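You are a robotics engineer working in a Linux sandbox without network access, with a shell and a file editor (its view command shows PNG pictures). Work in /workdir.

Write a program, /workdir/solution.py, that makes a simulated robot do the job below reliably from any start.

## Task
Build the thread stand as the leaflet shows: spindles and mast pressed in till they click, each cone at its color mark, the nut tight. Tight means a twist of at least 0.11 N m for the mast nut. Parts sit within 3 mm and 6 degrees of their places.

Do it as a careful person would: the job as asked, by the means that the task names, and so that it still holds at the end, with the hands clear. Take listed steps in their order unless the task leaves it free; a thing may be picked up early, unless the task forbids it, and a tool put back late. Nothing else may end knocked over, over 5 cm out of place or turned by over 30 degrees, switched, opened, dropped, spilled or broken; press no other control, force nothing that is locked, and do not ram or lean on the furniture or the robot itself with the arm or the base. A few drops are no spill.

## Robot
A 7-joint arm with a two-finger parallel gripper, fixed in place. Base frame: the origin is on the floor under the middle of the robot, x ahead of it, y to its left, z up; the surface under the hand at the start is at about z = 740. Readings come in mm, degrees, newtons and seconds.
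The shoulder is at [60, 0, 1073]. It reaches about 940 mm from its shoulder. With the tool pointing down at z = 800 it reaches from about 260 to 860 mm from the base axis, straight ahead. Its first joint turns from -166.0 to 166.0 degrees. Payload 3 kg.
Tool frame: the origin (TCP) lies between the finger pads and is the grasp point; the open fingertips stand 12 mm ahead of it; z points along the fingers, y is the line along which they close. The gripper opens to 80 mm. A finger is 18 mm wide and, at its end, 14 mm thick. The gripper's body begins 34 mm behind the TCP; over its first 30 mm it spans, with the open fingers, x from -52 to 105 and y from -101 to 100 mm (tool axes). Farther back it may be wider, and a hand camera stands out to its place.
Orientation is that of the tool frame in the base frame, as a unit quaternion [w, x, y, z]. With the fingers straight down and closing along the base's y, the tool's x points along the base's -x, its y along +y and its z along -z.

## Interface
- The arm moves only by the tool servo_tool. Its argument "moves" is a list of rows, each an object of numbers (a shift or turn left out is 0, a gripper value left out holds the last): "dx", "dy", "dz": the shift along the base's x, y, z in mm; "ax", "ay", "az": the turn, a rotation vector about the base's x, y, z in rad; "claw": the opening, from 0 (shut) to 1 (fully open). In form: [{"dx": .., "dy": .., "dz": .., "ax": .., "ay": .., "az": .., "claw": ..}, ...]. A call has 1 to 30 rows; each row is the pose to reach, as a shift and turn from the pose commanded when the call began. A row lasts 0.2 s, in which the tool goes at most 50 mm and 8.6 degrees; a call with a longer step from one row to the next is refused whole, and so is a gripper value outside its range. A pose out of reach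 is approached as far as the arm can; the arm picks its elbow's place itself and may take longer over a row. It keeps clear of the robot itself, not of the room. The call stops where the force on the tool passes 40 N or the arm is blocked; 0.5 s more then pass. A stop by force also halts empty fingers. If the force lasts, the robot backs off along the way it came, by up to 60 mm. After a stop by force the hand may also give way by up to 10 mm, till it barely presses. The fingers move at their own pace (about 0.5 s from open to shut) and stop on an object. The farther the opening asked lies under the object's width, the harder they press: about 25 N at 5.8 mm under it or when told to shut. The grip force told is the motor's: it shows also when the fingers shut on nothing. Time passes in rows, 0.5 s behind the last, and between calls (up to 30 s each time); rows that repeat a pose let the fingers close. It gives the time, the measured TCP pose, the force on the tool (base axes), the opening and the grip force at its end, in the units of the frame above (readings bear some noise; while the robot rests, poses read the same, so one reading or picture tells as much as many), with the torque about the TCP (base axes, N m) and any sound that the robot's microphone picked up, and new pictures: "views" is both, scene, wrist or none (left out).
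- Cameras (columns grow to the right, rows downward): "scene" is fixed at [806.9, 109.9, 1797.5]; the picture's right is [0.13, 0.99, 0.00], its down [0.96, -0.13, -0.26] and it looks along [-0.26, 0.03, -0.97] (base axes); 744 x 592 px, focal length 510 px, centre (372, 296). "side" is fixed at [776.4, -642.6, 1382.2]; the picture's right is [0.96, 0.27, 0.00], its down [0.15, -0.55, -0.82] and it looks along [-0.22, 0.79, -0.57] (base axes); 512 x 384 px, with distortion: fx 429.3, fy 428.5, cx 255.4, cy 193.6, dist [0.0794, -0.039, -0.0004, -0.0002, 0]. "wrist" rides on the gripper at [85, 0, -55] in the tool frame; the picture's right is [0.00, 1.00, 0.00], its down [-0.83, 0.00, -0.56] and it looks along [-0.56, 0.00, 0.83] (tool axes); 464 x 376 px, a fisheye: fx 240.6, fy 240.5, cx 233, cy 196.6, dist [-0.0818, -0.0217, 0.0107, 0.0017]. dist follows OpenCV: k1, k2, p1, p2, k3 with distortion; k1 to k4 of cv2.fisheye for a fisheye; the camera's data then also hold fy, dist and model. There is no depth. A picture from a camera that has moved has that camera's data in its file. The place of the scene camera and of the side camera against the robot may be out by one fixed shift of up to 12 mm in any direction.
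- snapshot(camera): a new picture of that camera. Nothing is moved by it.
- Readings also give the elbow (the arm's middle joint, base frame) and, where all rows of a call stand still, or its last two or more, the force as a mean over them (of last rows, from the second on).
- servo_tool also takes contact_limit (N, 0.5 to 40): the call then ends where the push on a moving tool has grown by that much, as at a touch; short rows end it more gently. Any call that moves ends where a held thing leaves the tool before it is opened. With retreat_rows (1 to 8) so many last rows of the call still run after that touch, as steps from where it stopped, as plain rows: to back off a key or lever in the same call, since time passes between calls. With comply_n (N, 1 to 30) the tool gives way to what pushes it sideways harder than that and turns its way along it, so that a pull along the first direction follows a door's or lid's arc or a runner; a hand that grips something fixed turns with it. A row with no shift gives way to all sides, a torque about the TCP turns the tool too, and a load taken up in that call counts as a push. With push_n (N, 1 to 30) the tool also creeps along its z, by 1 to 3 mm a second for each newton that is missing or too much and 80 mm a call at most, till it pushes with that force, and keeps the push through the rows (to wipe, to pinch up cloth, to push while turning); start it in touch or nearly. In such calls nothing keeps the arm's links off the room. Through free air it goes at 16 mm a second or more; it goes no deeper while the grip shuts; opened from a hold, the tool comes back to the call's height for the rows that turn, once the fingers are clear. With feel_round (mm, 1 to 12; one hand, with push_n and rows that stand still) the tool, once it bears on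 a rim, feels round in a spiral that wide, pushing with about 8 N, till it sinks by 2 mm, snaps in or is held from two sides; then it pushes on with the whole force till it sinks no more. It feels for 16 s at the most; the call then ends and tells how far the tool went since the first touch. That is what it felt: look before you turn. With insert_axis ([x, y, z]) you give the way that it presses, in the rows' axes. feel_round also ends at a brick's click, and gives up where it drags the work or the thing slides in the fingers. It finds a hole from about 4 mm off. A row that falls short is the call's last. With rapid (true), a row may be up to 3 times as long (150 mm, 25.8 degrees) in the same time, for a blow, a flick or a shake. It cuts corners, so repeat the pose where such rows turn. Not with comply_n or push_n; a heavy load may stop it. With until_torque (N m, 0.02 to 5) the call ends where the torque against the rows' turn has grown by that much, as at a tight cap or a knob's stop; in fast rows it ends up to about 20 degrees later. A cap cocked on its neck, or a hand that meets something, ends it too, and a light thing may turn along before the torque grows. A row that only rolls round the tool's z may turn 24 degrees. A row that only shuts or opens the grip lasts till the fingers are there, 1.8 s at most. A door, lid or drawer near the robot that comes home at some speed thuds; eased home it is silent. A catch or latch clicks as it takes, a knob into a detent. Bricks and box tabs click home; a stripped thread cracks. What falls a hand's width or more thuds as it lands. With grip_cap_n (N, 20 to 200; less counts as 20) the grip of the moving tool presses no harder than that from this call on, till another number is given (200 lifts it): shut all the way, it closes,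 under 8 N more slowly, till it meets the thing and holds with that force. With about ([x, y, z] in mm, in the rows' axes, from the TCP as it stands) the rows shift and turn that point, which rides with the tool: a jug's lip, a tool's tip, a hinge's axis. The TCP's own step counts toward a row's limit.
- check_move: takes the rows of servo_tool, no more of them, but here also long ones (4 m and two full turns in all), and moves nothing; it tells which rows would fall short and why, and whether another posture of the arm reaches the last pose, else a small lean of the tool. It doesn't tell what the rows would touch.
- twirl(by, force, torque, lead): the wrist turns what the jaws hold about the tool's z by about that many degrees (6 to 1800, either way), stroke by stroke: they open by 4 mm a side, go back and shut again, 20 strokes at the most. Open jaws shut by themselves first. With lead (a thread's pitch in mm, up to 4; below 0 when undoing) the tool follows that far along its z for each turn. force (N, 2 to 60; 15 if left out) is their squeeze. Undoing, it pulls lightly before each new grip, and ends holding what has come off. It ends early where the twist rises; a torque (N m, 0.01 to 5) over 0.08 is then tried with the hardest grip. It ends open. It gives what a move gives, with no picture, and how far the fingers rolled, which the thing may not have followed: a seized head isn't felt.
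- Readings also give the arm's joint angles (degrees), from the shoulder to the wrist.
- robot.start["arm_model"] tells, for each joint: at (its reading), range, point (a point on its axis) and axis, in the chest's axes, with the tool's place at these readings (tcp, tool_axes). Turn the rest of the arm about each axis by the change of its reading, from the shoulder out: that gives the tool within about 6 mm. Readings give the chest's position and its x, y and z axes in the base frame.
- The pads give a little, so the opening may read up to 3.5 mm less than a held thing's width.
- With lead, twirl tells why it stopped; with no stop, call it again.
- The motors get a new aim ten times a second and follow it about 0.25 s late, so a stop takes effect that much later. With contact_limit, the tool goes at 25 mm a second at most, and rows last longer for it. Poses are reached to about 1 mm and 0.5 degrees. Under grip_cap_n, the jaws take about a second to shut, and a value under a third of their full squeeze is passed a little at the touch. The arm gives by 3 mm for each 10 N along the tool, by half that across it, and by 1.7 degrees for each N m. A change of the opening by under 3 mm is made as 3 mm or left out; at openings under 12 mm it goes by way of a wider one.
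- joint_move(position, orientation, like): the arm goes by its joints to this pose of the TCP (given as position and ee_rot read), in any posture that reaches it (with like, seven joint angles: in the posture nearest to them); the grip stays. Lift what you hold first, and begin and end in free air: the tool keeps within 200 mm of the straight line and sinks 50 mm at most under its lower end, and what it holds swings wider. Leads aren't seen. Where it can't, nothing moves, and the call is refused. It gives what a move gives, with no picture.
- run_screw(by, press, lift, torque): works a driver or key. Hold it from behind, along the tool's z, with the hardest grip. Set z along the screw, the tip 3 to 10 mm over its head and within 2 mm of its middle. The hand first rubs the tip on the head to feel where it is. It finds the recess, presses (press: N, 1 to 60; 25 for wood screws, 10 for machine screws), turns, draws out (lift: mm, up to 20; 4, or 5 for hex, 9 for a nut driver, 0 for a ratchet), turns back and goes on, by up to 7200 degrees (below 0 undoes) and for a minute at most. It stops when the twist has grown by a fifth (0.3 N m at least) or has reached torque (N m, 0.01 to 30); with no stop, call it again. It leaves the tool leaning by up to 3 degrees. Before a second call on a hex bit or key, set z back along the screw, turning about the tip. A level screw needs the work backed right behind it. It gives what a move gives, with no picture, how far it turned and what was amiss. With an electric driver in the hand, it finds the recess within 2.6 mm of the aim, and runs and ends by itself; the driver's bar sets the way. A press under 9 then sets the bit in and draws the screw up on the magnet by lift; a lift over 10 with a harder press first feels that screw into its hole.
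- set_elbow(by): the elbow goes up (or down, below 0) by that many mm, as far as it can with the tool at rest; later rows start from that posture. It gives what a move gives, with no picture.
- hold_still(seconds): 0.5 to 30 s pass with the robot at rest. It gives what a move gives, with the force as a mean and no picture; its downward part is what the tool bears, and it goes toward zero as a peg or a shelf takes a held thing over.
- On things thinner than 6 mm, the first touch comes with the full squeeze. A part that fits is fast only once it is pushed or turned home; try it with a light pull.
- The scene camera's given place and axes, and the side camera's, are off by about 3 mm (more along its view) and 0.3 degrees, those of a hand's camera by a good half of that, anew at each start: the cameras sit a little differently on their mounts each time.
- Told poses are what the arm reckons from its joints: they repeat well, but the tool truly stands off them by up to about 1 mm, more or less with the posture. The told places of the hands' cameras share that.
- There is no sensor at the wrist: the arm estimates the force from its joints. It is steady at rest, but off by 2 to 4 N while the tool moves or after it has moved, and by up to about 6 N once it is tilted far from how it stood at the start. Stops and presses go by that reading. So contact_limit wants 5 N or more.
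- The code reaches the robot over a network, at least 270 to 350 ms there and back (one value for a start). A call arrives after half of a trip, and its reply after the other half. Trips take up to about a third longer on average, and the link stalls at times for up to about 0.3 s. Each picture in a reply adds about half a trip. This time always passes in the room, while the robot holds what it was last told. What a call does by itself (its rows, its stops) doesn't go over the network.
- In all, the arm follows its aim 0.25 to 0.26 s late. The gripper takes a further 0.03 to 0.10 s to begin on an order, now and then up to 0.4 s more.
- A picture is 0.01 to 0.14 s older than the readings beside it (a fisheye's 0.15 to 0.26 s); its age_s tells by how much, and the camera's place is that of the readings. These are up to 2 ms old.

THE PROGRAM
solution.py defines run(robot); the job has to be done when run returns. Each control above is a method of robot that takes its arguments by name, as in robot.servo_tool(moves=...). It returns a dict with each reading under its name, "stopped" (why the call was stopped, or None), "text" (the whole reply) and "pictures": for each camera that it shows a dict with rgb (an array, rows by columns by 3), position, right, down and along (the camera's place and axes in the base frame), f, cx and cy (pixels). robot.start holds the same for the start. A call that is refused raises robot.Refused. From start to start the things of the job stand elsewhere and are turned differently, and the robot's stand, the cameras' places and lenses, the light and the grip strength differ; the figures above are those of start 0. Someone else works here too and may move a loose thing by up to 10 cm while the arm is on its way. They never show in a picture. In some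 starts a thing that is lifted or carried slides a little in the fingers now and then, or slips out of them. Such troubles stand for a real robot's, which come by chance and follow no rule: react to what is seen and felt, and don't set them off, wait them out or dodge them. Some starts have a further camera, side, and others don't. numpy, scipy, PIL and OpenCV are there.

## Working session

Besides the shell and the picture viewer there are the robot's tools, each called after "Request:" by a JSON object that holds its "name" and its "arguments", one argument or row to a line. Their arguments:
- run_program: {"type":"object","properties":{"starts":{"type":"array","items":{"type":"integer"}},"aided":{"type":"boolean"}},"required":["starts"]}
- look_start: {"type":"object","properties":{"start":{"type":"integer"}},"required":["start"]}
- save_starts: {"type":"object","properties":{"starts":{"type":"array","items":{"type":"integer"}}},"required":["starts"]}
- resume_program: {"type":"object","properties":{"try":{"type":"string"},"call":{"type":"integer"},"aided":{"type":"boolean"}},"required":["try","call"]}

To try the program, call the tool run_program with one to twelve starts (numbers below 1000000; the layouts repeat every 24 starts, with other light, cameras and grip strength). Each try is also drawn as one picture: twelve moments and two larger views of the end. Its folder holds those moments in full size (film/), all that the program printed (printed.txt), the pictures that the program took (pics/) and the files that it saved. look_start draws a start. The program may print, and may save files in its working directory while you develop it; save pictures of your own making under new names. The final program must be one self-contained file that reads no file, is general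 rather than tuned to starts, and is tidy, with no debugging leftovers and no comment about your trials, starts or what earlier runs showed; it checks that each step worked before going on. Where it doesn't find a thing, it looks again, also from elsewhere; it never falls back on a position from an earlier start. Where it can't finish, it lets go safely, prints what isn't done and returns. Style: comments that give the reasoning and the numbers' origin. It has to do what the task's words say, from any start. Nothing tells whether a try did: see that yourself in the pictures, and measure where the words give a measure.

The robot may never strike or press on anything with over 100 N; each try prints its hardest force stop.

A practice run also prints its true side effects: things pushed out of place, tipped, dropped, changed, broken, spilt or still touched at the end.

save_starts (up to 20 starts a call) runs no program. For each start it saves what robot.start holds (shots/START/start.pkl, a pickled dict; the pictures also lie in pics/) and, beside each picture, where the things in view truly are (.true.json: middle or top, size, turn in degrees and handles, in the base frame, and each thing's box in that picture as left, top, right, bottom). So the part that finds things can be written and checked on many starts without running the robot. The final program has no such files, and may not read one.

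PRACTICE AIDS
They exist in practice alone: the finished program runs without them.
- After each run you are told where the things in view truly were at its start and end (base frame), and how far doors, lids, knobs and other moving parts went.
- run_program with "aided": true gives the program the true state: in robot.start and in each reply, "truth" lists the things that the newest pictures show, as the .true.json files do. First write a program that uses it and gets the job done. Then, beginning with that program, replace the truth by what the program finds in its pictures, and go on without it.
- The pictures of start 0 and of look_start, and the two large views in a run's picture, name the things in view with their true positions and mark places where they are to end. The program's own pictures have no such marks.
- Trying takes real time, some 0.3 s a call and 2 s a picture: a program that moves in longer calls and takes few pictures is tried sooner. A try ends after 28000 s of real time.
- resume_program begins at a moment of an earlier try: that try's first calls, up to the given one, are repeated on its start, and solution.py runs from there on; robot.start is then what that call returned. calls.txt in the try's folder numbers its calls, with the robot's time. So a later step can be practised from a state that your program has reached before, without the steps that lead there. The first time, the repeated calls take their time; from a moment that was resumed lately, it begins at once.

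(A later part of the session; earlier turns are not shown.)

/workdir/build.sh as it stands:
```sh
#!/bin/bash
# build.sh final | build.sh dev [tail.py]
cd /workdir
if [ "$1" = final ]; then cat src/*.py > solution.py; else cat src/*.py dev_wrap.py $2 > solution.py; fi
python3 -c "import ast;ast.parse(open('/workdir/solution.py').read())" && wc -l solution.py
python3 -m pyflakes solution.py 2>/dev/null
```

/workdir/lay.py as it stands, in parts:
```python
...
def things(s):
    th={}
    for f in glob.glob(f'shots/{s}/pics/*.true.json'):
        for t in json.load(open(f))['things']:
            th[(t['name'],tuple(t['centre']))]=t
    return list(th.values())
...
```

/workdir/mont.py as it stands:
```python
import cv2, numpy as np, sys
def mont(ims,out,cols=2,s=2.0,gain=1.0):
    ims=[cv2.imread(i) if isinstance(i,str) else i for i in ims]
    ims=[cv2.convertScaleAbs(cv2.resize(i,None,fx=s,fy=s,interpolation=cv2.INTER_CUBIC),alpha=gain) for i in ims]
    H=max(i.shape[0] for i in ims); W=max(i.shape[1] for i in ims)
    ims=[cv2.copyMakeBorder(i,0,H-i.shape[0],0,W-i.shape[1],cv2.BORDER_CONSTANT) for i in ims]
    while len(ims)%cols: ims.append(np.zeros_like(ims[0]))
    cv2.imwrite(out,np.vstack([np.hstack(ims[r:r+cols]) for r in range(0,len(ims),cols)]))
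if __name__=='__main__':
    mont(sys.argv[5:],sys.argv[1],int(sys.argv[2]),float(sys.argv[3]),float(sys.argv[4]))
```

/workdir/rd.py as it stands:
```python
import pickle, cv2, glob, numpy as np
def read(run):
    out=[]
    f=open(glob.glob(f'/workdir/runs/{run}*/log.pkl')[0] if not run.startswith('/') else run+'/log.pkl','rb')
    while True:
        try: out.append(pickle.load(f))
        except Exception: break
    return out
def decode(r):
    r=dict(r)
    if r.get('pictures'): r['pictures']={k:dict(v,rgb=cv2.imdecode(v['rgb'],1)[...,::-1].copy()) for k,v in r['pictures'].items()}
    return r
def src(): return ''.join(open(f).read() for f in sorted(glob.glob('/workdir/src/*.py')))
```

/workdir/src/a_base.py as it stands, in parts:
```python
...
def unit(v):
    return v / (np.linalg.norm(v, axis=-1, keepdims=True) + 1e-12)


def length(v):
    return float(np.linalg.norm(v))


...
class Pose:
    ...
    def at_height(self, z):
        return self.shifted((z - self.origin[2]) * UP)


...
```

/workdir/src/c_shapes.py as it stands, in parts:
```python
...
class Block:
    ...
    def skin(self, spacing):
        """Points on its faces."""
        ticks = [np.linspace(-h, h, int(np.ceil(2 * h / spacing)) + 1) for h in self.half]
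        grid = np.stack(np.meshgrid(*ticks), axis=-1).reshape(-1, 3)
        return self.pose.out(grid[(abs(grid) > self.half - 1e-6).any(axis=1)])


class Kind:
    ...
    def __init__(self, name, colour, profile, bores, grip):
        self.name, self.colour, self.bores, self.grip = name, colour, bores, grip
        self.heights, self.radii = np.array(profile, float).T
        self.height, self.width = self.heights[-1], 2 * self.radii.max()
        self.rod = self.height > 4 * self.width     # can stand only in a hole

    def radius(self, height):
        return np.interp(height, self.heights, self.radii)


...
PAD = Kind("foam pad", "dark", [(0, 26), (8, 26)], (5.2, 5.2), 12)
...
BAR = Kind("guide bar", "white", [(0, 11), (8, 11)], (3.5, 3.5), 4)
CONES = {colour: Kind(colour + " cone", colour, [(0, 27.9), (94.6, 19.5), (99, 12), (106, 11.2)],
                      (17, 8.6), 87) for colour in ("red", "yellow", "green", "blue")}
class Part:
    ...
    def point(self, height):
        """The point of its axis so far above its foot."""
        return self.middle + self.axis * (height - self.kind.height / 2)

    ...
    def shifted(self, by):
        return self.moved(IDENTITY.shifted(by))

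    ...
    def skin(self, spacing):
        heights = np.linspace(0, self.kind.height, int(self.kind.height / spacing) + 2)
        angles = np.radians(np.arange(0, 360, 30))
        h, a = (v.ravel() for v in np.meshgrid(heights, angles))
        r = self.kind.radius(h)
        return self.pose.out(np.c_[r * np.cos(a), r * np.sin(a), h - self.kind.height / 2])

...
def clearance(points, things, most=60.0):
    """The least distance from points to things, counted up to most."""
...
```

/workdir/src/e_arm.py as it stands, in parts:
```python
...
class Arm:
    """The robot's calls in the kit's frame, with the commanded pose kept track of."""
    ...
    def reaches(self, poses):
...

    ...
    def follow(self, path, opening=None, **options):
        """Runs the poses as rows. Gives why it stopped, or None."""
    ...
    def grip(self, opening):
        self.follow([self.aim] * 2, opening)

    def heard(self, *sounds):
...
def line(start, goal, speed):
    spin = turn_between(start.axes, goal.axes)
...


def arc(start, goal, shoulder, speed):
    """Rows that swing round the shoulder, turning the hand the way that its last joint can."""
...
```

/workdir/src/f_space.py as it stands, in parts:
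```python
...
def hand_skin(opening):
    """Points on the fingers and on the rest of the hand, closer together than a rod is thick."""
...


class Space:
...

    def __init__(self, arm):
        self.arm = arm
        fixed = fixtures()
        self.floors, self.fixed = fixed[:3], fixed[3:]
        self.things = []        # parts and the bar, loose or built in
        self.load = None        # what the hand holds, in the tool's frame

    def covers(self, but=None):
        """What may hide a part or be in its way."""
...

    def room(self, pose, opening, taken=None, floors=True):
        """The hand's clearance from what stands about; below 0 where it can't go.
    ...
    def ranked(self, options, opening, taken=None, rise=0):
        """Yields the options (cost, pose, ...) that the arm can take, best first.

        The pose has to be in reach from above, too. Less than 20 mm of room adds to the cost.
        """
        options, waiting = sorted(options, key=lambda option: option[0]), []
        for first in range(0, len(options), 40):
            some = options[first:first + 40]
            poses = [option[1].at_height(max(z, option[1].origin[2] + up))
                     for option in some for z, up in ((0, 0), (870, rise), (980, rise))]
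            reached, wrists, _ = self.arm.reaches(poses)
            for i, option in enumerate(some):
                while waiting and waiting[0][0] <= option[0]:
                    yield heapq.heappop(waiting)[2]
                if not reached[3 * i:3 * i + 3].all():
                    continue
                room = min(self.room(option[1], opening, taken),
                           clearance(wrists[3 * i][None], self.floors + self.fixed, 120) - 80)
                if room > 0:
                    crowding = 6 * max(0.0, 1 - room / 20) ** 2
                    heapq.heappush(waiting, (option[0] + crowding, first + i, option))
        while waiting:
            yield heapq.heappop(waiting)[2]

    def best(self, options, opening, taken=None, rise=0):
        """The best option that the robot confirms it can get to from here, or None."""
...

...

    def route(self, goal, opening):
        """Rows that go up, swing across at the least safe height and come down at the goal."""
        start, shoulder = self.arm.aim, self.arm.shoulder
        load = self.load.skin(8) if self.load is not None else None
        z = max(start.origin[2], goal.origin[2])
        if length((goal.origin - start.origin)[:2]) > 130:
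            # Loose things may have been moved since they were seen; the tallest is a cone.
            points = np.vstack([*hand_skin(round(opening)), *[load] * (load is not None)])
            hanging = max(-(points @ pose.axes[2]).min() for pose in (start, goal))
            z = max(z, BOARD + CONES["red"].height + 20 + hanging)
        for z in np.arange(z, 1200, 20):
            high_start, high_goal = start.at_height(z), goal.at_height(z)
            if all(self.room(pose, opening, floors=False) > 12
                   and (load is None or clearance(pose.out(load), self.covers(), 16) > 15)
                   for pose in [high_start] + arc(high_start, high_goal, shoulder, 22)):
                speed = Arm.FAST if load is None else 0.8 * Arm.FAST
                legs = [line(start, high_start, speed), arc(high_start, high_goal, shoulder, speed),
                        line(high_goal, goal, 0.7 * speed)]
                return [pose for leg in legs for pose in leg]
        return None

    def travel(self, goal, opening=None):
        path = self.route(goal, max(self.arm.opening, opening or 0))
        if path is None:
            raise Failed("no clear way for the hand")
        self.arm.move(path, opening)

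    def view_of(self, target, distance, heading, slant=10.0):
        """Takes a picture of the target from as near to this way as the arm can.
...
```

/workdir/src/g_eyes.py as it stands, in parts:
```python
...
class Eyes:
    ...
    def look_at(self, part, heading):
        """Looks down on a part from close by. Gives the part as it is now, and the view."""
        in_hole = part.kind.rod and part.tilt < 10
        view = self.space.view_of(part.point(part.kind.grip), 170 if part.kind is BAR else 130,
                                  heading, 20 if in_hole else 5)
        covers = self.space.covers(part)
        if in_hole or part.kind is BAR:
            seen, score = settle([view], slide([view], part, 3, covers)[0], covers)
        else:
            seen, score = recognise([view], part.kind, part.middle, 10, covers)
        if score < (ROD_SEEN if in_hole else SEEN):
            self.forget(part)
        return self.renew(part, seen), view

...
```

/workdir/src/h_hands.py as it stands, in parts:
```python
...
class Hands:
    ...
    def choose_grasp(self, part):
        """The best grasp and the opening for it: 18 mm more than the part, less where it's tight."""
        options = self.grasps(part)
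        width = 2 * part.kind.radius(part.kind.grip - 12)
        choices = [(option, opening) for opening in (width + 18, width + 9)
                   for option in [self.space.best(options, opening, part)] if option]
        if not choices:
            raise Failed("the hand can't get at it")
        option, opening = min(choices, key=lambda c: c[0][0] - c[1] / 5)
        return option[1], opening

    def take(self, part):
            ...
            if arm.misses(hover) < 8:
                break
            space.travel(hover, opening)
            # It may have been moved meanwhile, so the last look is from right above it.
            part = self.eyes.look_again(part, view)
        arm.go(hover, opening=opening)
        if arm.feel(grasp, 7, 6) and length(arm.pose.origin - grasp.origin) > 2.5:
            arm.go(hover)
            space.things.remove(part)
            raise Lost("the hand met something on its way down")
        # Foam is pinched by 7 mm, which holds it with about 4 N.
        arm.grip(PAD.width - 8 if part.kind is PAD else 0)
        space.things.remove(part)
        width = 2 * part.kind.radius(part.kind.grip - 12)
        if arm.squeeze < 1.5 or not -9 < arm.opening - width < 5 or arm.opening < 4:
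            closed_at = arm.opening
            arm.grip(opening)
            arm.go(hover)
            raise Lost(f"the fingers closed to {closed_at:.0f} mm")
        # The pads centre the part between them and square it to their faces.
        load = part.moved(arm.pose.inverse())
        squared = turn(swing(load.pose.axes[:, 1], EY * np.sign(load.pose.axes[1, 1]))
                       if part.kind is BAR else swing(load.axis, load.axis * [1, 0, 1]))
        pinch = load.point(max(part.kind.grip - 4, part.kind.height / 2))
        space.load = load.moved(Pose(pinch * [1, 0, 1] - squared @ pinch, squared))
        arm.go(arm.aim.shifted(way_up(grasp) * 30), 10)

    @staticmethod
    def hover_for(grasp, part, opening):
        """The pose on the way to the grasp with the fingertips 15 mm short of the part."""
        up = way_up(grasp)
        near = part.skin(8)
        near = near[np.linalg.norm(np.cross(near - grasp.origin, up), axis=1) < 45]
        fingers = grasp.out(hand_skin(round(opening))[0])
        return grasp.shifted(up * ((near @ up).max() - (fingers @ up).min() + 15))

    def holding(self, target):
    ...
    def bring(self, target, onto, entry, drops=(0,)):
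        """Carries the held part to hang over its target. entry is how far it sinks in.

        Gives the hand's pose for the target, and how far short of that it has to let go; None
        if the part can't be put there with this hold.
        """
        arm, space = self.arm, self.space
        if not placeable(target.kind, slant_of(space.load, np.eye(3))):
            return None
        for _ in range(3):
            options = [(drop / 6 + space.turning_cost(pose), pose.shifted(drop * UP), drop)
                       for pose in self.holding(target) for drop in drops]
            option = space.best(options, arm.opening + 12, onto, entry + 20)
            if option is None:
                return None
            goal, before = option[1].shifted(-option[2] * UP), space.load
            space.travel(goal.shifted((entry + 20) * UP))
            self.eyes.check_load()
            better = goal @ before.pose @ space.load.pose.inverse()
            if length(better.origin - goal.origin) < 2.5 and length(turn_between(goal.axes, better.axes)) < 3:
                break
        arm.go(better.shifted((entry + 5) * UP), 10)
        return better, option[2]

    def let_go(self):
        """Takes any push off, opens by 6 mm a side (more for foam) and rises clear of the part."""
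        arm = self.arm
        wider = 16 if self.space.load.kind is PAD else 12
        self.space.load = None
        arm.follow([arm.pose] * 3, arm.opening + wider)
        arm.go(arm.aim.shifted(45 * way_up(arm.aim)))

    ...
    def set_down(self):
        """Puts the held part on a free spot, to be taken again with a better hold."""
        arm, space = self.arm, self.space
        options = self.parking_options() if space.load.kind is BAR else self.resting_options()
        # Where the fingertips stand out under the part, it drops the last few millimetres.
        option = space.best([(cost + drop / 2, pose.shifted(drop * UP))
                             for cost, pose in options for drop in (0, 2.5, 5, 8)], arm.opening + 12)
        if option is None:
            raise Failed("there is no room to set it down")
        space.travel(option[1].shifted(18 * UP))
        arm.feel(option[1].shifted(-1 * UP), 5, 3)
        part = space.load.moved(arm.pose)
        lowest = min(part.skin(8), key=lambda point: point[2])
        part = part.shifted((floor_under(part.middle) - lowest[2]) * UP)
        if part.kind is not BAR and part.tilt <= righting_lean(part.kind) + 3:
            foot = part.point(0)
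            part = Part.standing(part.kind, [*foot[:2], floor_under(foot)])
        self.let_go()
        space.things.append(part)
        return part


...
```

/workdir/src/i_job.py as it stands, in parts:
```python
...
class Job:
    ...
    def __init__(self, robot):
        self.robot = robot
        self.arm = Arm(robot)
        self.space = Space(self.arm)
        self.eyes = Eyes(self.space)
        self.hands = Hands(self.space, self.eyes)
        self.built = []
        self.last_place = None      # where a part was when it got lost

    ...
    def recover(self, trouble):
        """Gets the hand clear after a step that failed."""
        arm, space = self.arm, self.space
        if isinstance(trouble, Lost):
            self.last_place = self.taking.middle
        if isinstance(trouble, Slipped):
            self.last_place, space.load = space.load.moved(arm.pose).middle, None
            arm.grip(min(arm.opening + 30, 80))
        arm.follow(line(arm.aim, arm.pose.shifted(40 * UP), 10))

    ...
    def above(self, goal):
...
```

```bash
cd /workdir && python3 - <<'E'
import re
def sub(f,a,b,n=1):
    s=open(f).read(); assert s.count(a)>=1,(f,a); open(f,'w').write(s.replace(a,b) if n==0 else s.replace(a,b,n))
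sub('src/e_arm.py','''        self.follow([self.aim] * 2, opening)
''','''        return self.follow([self.aim] * 2, opening)
''')
# route
s=open('src/f_space.py').read()
a=s.index('    def route(self'); b=s.index('    def travel(self')
s=s[:a]+'''    def ascent(self, pose, z):
        """Corners of the way from a pose up to a height; the stretched arm is drawn in on top."""
        top = pose.at_height(max(z, pose.origin[2]))
        if top.origin[2] <= max(self.REACHED_HEIGHT, pose.origin[2]):
            return [pose, top]
        inward = unit((self.arm.shoulder - top.origin) * [1, 1, 0])
        tops = [top.shifted(inward * step) for step in (0, 30, 60, 100, 150)]
        drawn_in = self.arm.reaches(tops)[0].argmax()
        bend = pose.at_height(max(self.REACHED_HEIGHT, pose.origin[2]))
        return [pose, bend, tops[drawn_in]] if drawn_in else [pose, top]

    def route(self, goal, opening):
        """Rows that go up, swing across at the least safe height and come down at the goal."""
        start, shoulder = self.arm.aim, self.arm.shoulder
        load = self.load.skin(8) if self.load is not None else None
        speed = Arm.FAST if load is None else 0.8 * Arm.FAST
        z = min(max(start.origin[2], goal.origin[2]), self.REACHED_HEIGHT)
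        if length((goal.origin - start.origin)[:2]) > 130:
            # Loose things may have been moved since they were seen; the tallest is a cone.
            points = np.vstack([*hand_skin(round(opening)), *[load] * (load is not None)])
            hanging = max(-(points @ pose.axes[2]).min() for pose in (start, goal))
            z = max(z, BOARD + CONES["red"].height + 20 + hanging)
        for z in np.arange(z, 1200, 20):
            up, down = self.ascent(start, z), self.ascent(goal, z)[::-1]
            across = up[1:] + arc(up[-1], down[0], shoulder, 22) + down[:-1]
            if all(self.room(pose, opening, floors=False) > 12
                   and (load is None or clearance(pose.out(load), self.covers(), 16) > 15)
                   for pose in across):
                legs = [*[line(a, b, speed) for a, b in zip(up, up[1:])],
                        arc(up[-1], down[0], shoulder, speed),
                        *[line(a, b, 0.7 * speed) for a, b in zip(down, down[1:])]]
                return [pose for leg in legs for pose in leg]
        return None

'''+s[b:]
s=s.replace('''    def __init__(self, arm):
        self.arm = arm
        fixed''','''    REACHED_HEIGHT = 980.0      # up to here the hand can rise from every pose that is chosen

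    def __init__(self, arm):
        self.arm = arm
        fixed''')
s=s.replace('''for option in some for z, up in ((0, 0), (870, rise), (980, rise))]''','''for option in some
                     for z, up in ((0, 0), (870, rise), (self.REACHED_HEIGHT, rise))]''')
open('src/f_space.py','w').write(s)

sub('src/g_eyes.py','''        view = self.space.view_of(part.point(part.kind.grip), 170 if part.kind is BAR else 130,
                                  heading, 20 if in_hole else 5)
''','''        # What is tall shows only its top from straight above.
        tall = part.kind.height * np.cos(np.radians(part.tilt)) > 60
        view = self.space.view_of(part.point(part.kind.grip), 170 if part.kind is BAR else 130,
                                  heading, 20 if in_hole else 30 if tall else 5)
''')
sub('src/h_hands.py','''        # Foam is pinched by 7 mm, which holds it with about 4 N.
        arm.grip(PAD.width - 8 if part.kind is PAD else 0)
        space.things.remove(part)
        width = 2 * part.kind.radius(part.kind.grip - 12)
        if arm.squeeze < 1.5 or not -9 < arm.opening - width < 5 or arm.opening < 4:
''','''        space.things.remove(part)
        if not self.clamp(part.kind):
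''')
sub('src/h_hands.py','''    @staticmethod
    def hover_for''','''    def clamp(self, kind):
        """Closes the fingers. True if they stop on something as wide as a part of this kind."""
        arm = self.arm
        # Foam is pinched by 12 mm, which holds it with about 8 N. It may spring off the pads
        # at the first touch, which ends the call early.
        closed, gives = (PAD.width - 14, 17) if kind is PAD else (0, 9)
        for _ in range(3):
            if not arm.grip(closed):
                break
        return arm.squeeze > 2.5 and max(kind.held_width - gives, 3) < arm.opening < kind.held_width + 5

    @staticmethod
    def hover_for''')
sub('src/h_hands.py','''        width = 2 * part.kind.radius(part.kind.grip - 12)
        choices''','''        width = part.kind.held_width
        choices''')
sub('src/h_hands.py','''        wider = 16 if self.space.load.kind is PAD else 12
        self.space.load = None
        arm.follow([arm.pose] * 3, arm.opening + wider)
''','''        opening = PAD.width + 9 if self.space.load.kind is PAD else arm.opening + 12
        self.space.load = None
        arm.follow([arm.pose] * 3, opening)
''')
sub('src/h_hands.py','''option = space.best(options, arm.opening + 12, onto, entry + 20)''','''option = space.best(options, target.kind.held_width + 10, onto, entry + 20)''')
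sub('src/h_hands.py','''for cost, pose in options for drop in (0, 2.5, 5, 8)], arm.opening + 12)''','''for cost, pose in options for drop in (0, 2.5, 5, 8)],
                            space.load.kind.held_width + 10)''')
sub('src/c_shapes.py','''        self.rod = self''','''        self.held_width = 2 * self.radius(grip - 12)        # at the fingertips
        self.rod = self''')
sub('src/i_job.py','''        if isinstance(trouble, Slipped):
''','''        if isinstance(trouble, Slipped) and not self.hands.clamp(space.load.kind):
''')
sub('src/i_job.py','''        self.last_place = None      # where''','''        self.taking = None          # the part that the hand last went for
        self.last_place = None      # where''')
E
./build.sh dev && cat t2.py | head -60; cat runs/011_start53/printed.txt | tail; ls runs | tail -8
```

```text
1847 solution.py
red cone: it isn't where it was last seen
red cone: it isn't where it was last seen
red cone: it isn't where it was last seen
red cone: it isn't where it was last seen
red cone: it isn't where it was last seen
red cone: it isn't where it was last seen
red cone: it isn't where it was last seen
red cone: it isn't where it was last seen
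Stopped: the red cone could not be fitted. Not fitted: red cone, blue cone, upper mast, guide bar, nut.
calls 582 time 876 real 1391
009_start70
010_start48
010_start53
011_start0
011_start53
011_start59
012_start0
013_start0
```

```bash
cd /workdir && ls -la t2.py t3.py; cat t2.py t3.py | head -90; cat lg.py
```

```text
-rw-r--r-- 1 agent agent 2051 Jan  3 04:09 t2.py
-rw-r--r-- 1 agent agent  506 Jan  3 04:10 t3.py
# dry run of planning with the fake robot and pictures replaced by a perfect eye
from ds import *
from fake import Fake
import time,sys
s=int(sys.argv[1]); V=load(s); L=read(f'009_start{s}'); k=[k for n,k,r in L if n=='tag'][0]
f=Fake(0); f.start=decode(L[0][2]); f.p=np.array(f.start['position'],float); f.R=Rotation.from_quat(np.roll(f.start['ee_rot'],-1))
j=Job(f); j.arm.set_frame(Pose(*k['kit']).at_height(0)); sp=j.space
T={(t['name'],tuple(t['centre'])):t for v in V if v.name in('survey','marks') for t in v.truth}
for t in T.values():
    kd=kind_of(t['name'])
    if kd and kd is not SPINDLE:
        tl=np.radians(t['tilt']); sp.things.append(Part(kd,t['at'],np.cos(tl)*UP+np.sin(tl)*(EY if t['at'][1]>0 else -EY)))
sp.things+=[Part.standing(SPINDLE,[x,-10,749]) for x in (-385,-345,-305,-265)]+[Part.standing(LOWER_MAST,[-225,-10,751]),Part.standing(UPPER_MAST,[-185,-10,751]),Bar([0,0,765.]),Part.standing(NUT,[300,-260,749])]
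E=j.eyes; E.look_at=lambda p,h:(sp.view_of(p.point(p.kind.grip),130,h,5) and p,None); E.look_again=lambda p,v:p; E.check_load=lambda:None; E.height_over=lambda t:0
f.twirl=lambda **k:dict(f.rep(),text='rose to the torque')
old=f.servo_tool
def servo(moves,**k):
    r=old(moves,**k); r['finger_force']=25; r['text']='heard: snap'
    if moves[0].get('claw')==0: f.op=r['opening']=2*j.taking.kind.radius(j.taking.kind.grip-12)
    return r
f.servo_tool=servo
def hl(p): h,l=heading_and_lean(p.axes); return f'h{h:.0f} l{length(l):.0f}'
ot=Hands.take
def take(s,p): ot(s,p); print('took',p.kind.name,p.middle,round(p.tilt),hl(s.arm.pose),'sl',round(slant_of(sp.load,np.eye(3))),end=' | ')
Hands.take=take
ob=Hands.bring
def bring(s,*a): r=ob(s,*a); print(r and (hl(r[0]),r[1]),f't{f.t:.0f} cpu{time.process_time():.0f}'); return r
Hands.bring=bring
osd=Hands.set_down
def sd(s): r=osd(s); print('set',r.middle,round(r.tilt),hl(s.arm.pose)); return r
Hands.set_down=sd
j.attempt(BAR,j.hands.set_down)
for t,o,fi in j.steps(('yellow','green','red','blue')): j.attempt(t.kind,lambda:j.build_in(t,o,fi))
j.withdraw()
from ds import *
bar=Bar([0,0,765.]); fx=fixtures()
for roll in (10,14,17,20,24,-17):
  for back in (2,4,6):
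    axes=turn(roll*EX)@hand_down(0); p=Pose(bar.middle-back*axes[:,2],axes)
    f,r=(p.out(x) for x in hand_skin(36)); w=p.origin-np.outer(np.arange(125,260,25),axes[:,2])
    print(roll,back,axes[:,2],'fing floor %.1f bar %.1f | rest base %.1f leaf %.1f bar %.1f| wrist %.1f'%(clearance(f,fx[:3]),clearance(f,[bar]),clearance(r,fx[:3]),clearance(r,fx[3:]),clearance(r,[bar]),clearance(w,fx,90)))
"""Views of a dev run: lg.load(run) -> {call number: View with .part, .things}."""
from rd import *
exec(src())
from mont import mont
np.set_printoptions(precision=1,suppress=True,linewidth=200)
KINDS={k.name:k for k in (SPINDLE,LOWER_MAST,UPPER_MAST,PAD,HOLDER,NUT,BAR,*CONES.values())}
def thing(t):
    p=Bar(t[1]) if t[0]=='guide bar' else Part(KINDS[t[0]],t[1]); p.pose=Pose(t[1],t[2]); return p
def load(run):
    L=read(run); out={}
    for i,(n,k,r) in enumerate(L):
        if n=='tag':
            r=decode(L[i-1][2]); kit=Pose(*k['kit']); v=View(r['pictures']['wrist'],kit,np.array(k['mount']),np.array(k['white']))
            v.tool=Pose(*k['tool']); f,b,_=hand_blocks(k['opening'],v.tool); v.hand=f+b[:3]; v.opening=k['opening']
            v.part=k['part'] and thing(k['part']); v.things=[thing(t) for t in k['things']]
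            v.truth=[dict(t,at=kit.into(np.array(t['centre'],float))) for t in r.get('truth',[])]; out[k['n']]=v
    return out
def draw(v,parts,covers=(),scale=2,crop=None,gain=1.3,col=(0,255,0),text=''):
    im=cv2.convertScaleAbs(cv2.resize(v.rgb[...,::-1].astype(np.uint8),None,fx=scale,fy=scale,interpolation=cv2.INTER_CUBIC),alpha=gain)
    for p in parts:
        pts,_,bold,_=edges_in(v,p,covers)
        for q,b in zip((v.project(pts)+.5)*scale-.5,bold): cv2.circle(im,tuple(np.round(q).astype(int).tolist()),1,col if b else (255,0,255),-1)
    if crop:
        c=(v.project(parts[0].middle)*scale).astype(int); im=cv2.copyMakeBorder(im,crop,crop,crop,crop,0); c=np.clip(c,0,np.array(im.shape[1::-1])-2*crop-1); im=im[c[1]:c[1]+2*crop,c[0]:c[0]+2*crop].copy()
    cv2.putText(im,str(text),(4,16),0,.55,(0,255,255),1)
    return im
if __name__=='__main__':
    import sys
    V=load(sys.argv[1]); sc=float(sys.argv[2]); ims=[]
    for n in map(int,sys.argv[3:]):
        v=V[max(k for k in V if k<=n)]; ims.append(draw(v,[v.part] if v.part else v.things,scale=sc,text=n))
    mont(ims,'v/a.png',min(len(ims),int(1900/(464*sc))),1)
```

```bash
cd /workdir && export OMP_NUM_THREADS=1 && (timeout 500 python3 t2.py 57 2>&1 | tail -12 | cut -c1-170)
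```

```text
took cone holder [  -7.2 -304.6  759. ] 0 h30 l0 sl 0 | ('h45 l0', 9) t273 cpu23
took cone holder [-203.9 -246.9  768. ] 0 h75 l0 sl 0 | ('h45 l0', 9) t299 cpu25
took cone holder [ 121.4 -235.1  768. ] 0 h45 l0 sl 0 | ('h45 l0', 9) t326 cpu27
took cone holder [ 263.6 -297.9  764. ] 23 h15 l23 sl 0 | ('h45 l0', 9) t355 cpu29
took lower mast [-225.  -10.  809.] 0 h-180 l0 sl 0 | ('h150 l0', 0) t386 cpu31
took yellow cone [ 372.4 -207.2  802. ] 0 h120 l0 sl 0 | ('h165 l0', 0) t414 cpu32
took green cone [234.3 -53.9 802. ] 0 h135 l0 sl 0 | ('h-180 l0', 0) t443 cpu34
took red cone [ 235.1 -159.3  802. ] 0 h135 l0 sl 0 | ('h150 l0', 0) t470 cpu35
took blue cone [374.3 -72.1 802. ] 0 h135 l0 sl 0 | ('h150 l0', 0) t498 cpu36
took upper mast [-185.   -10.   817.2] 0 h165 l0 sl 0 | ('h150 l0', 0) t527 cpu37
took guide bar [-500. -150.  744.] 0 h90 l0 sl 0 | ('h0 l0', 0) t557 cpu38
took nut [ 300. -260.  757.] 0 h15 l0 sl 0 | ('h-180 l0', 0) t588 cpu40
```

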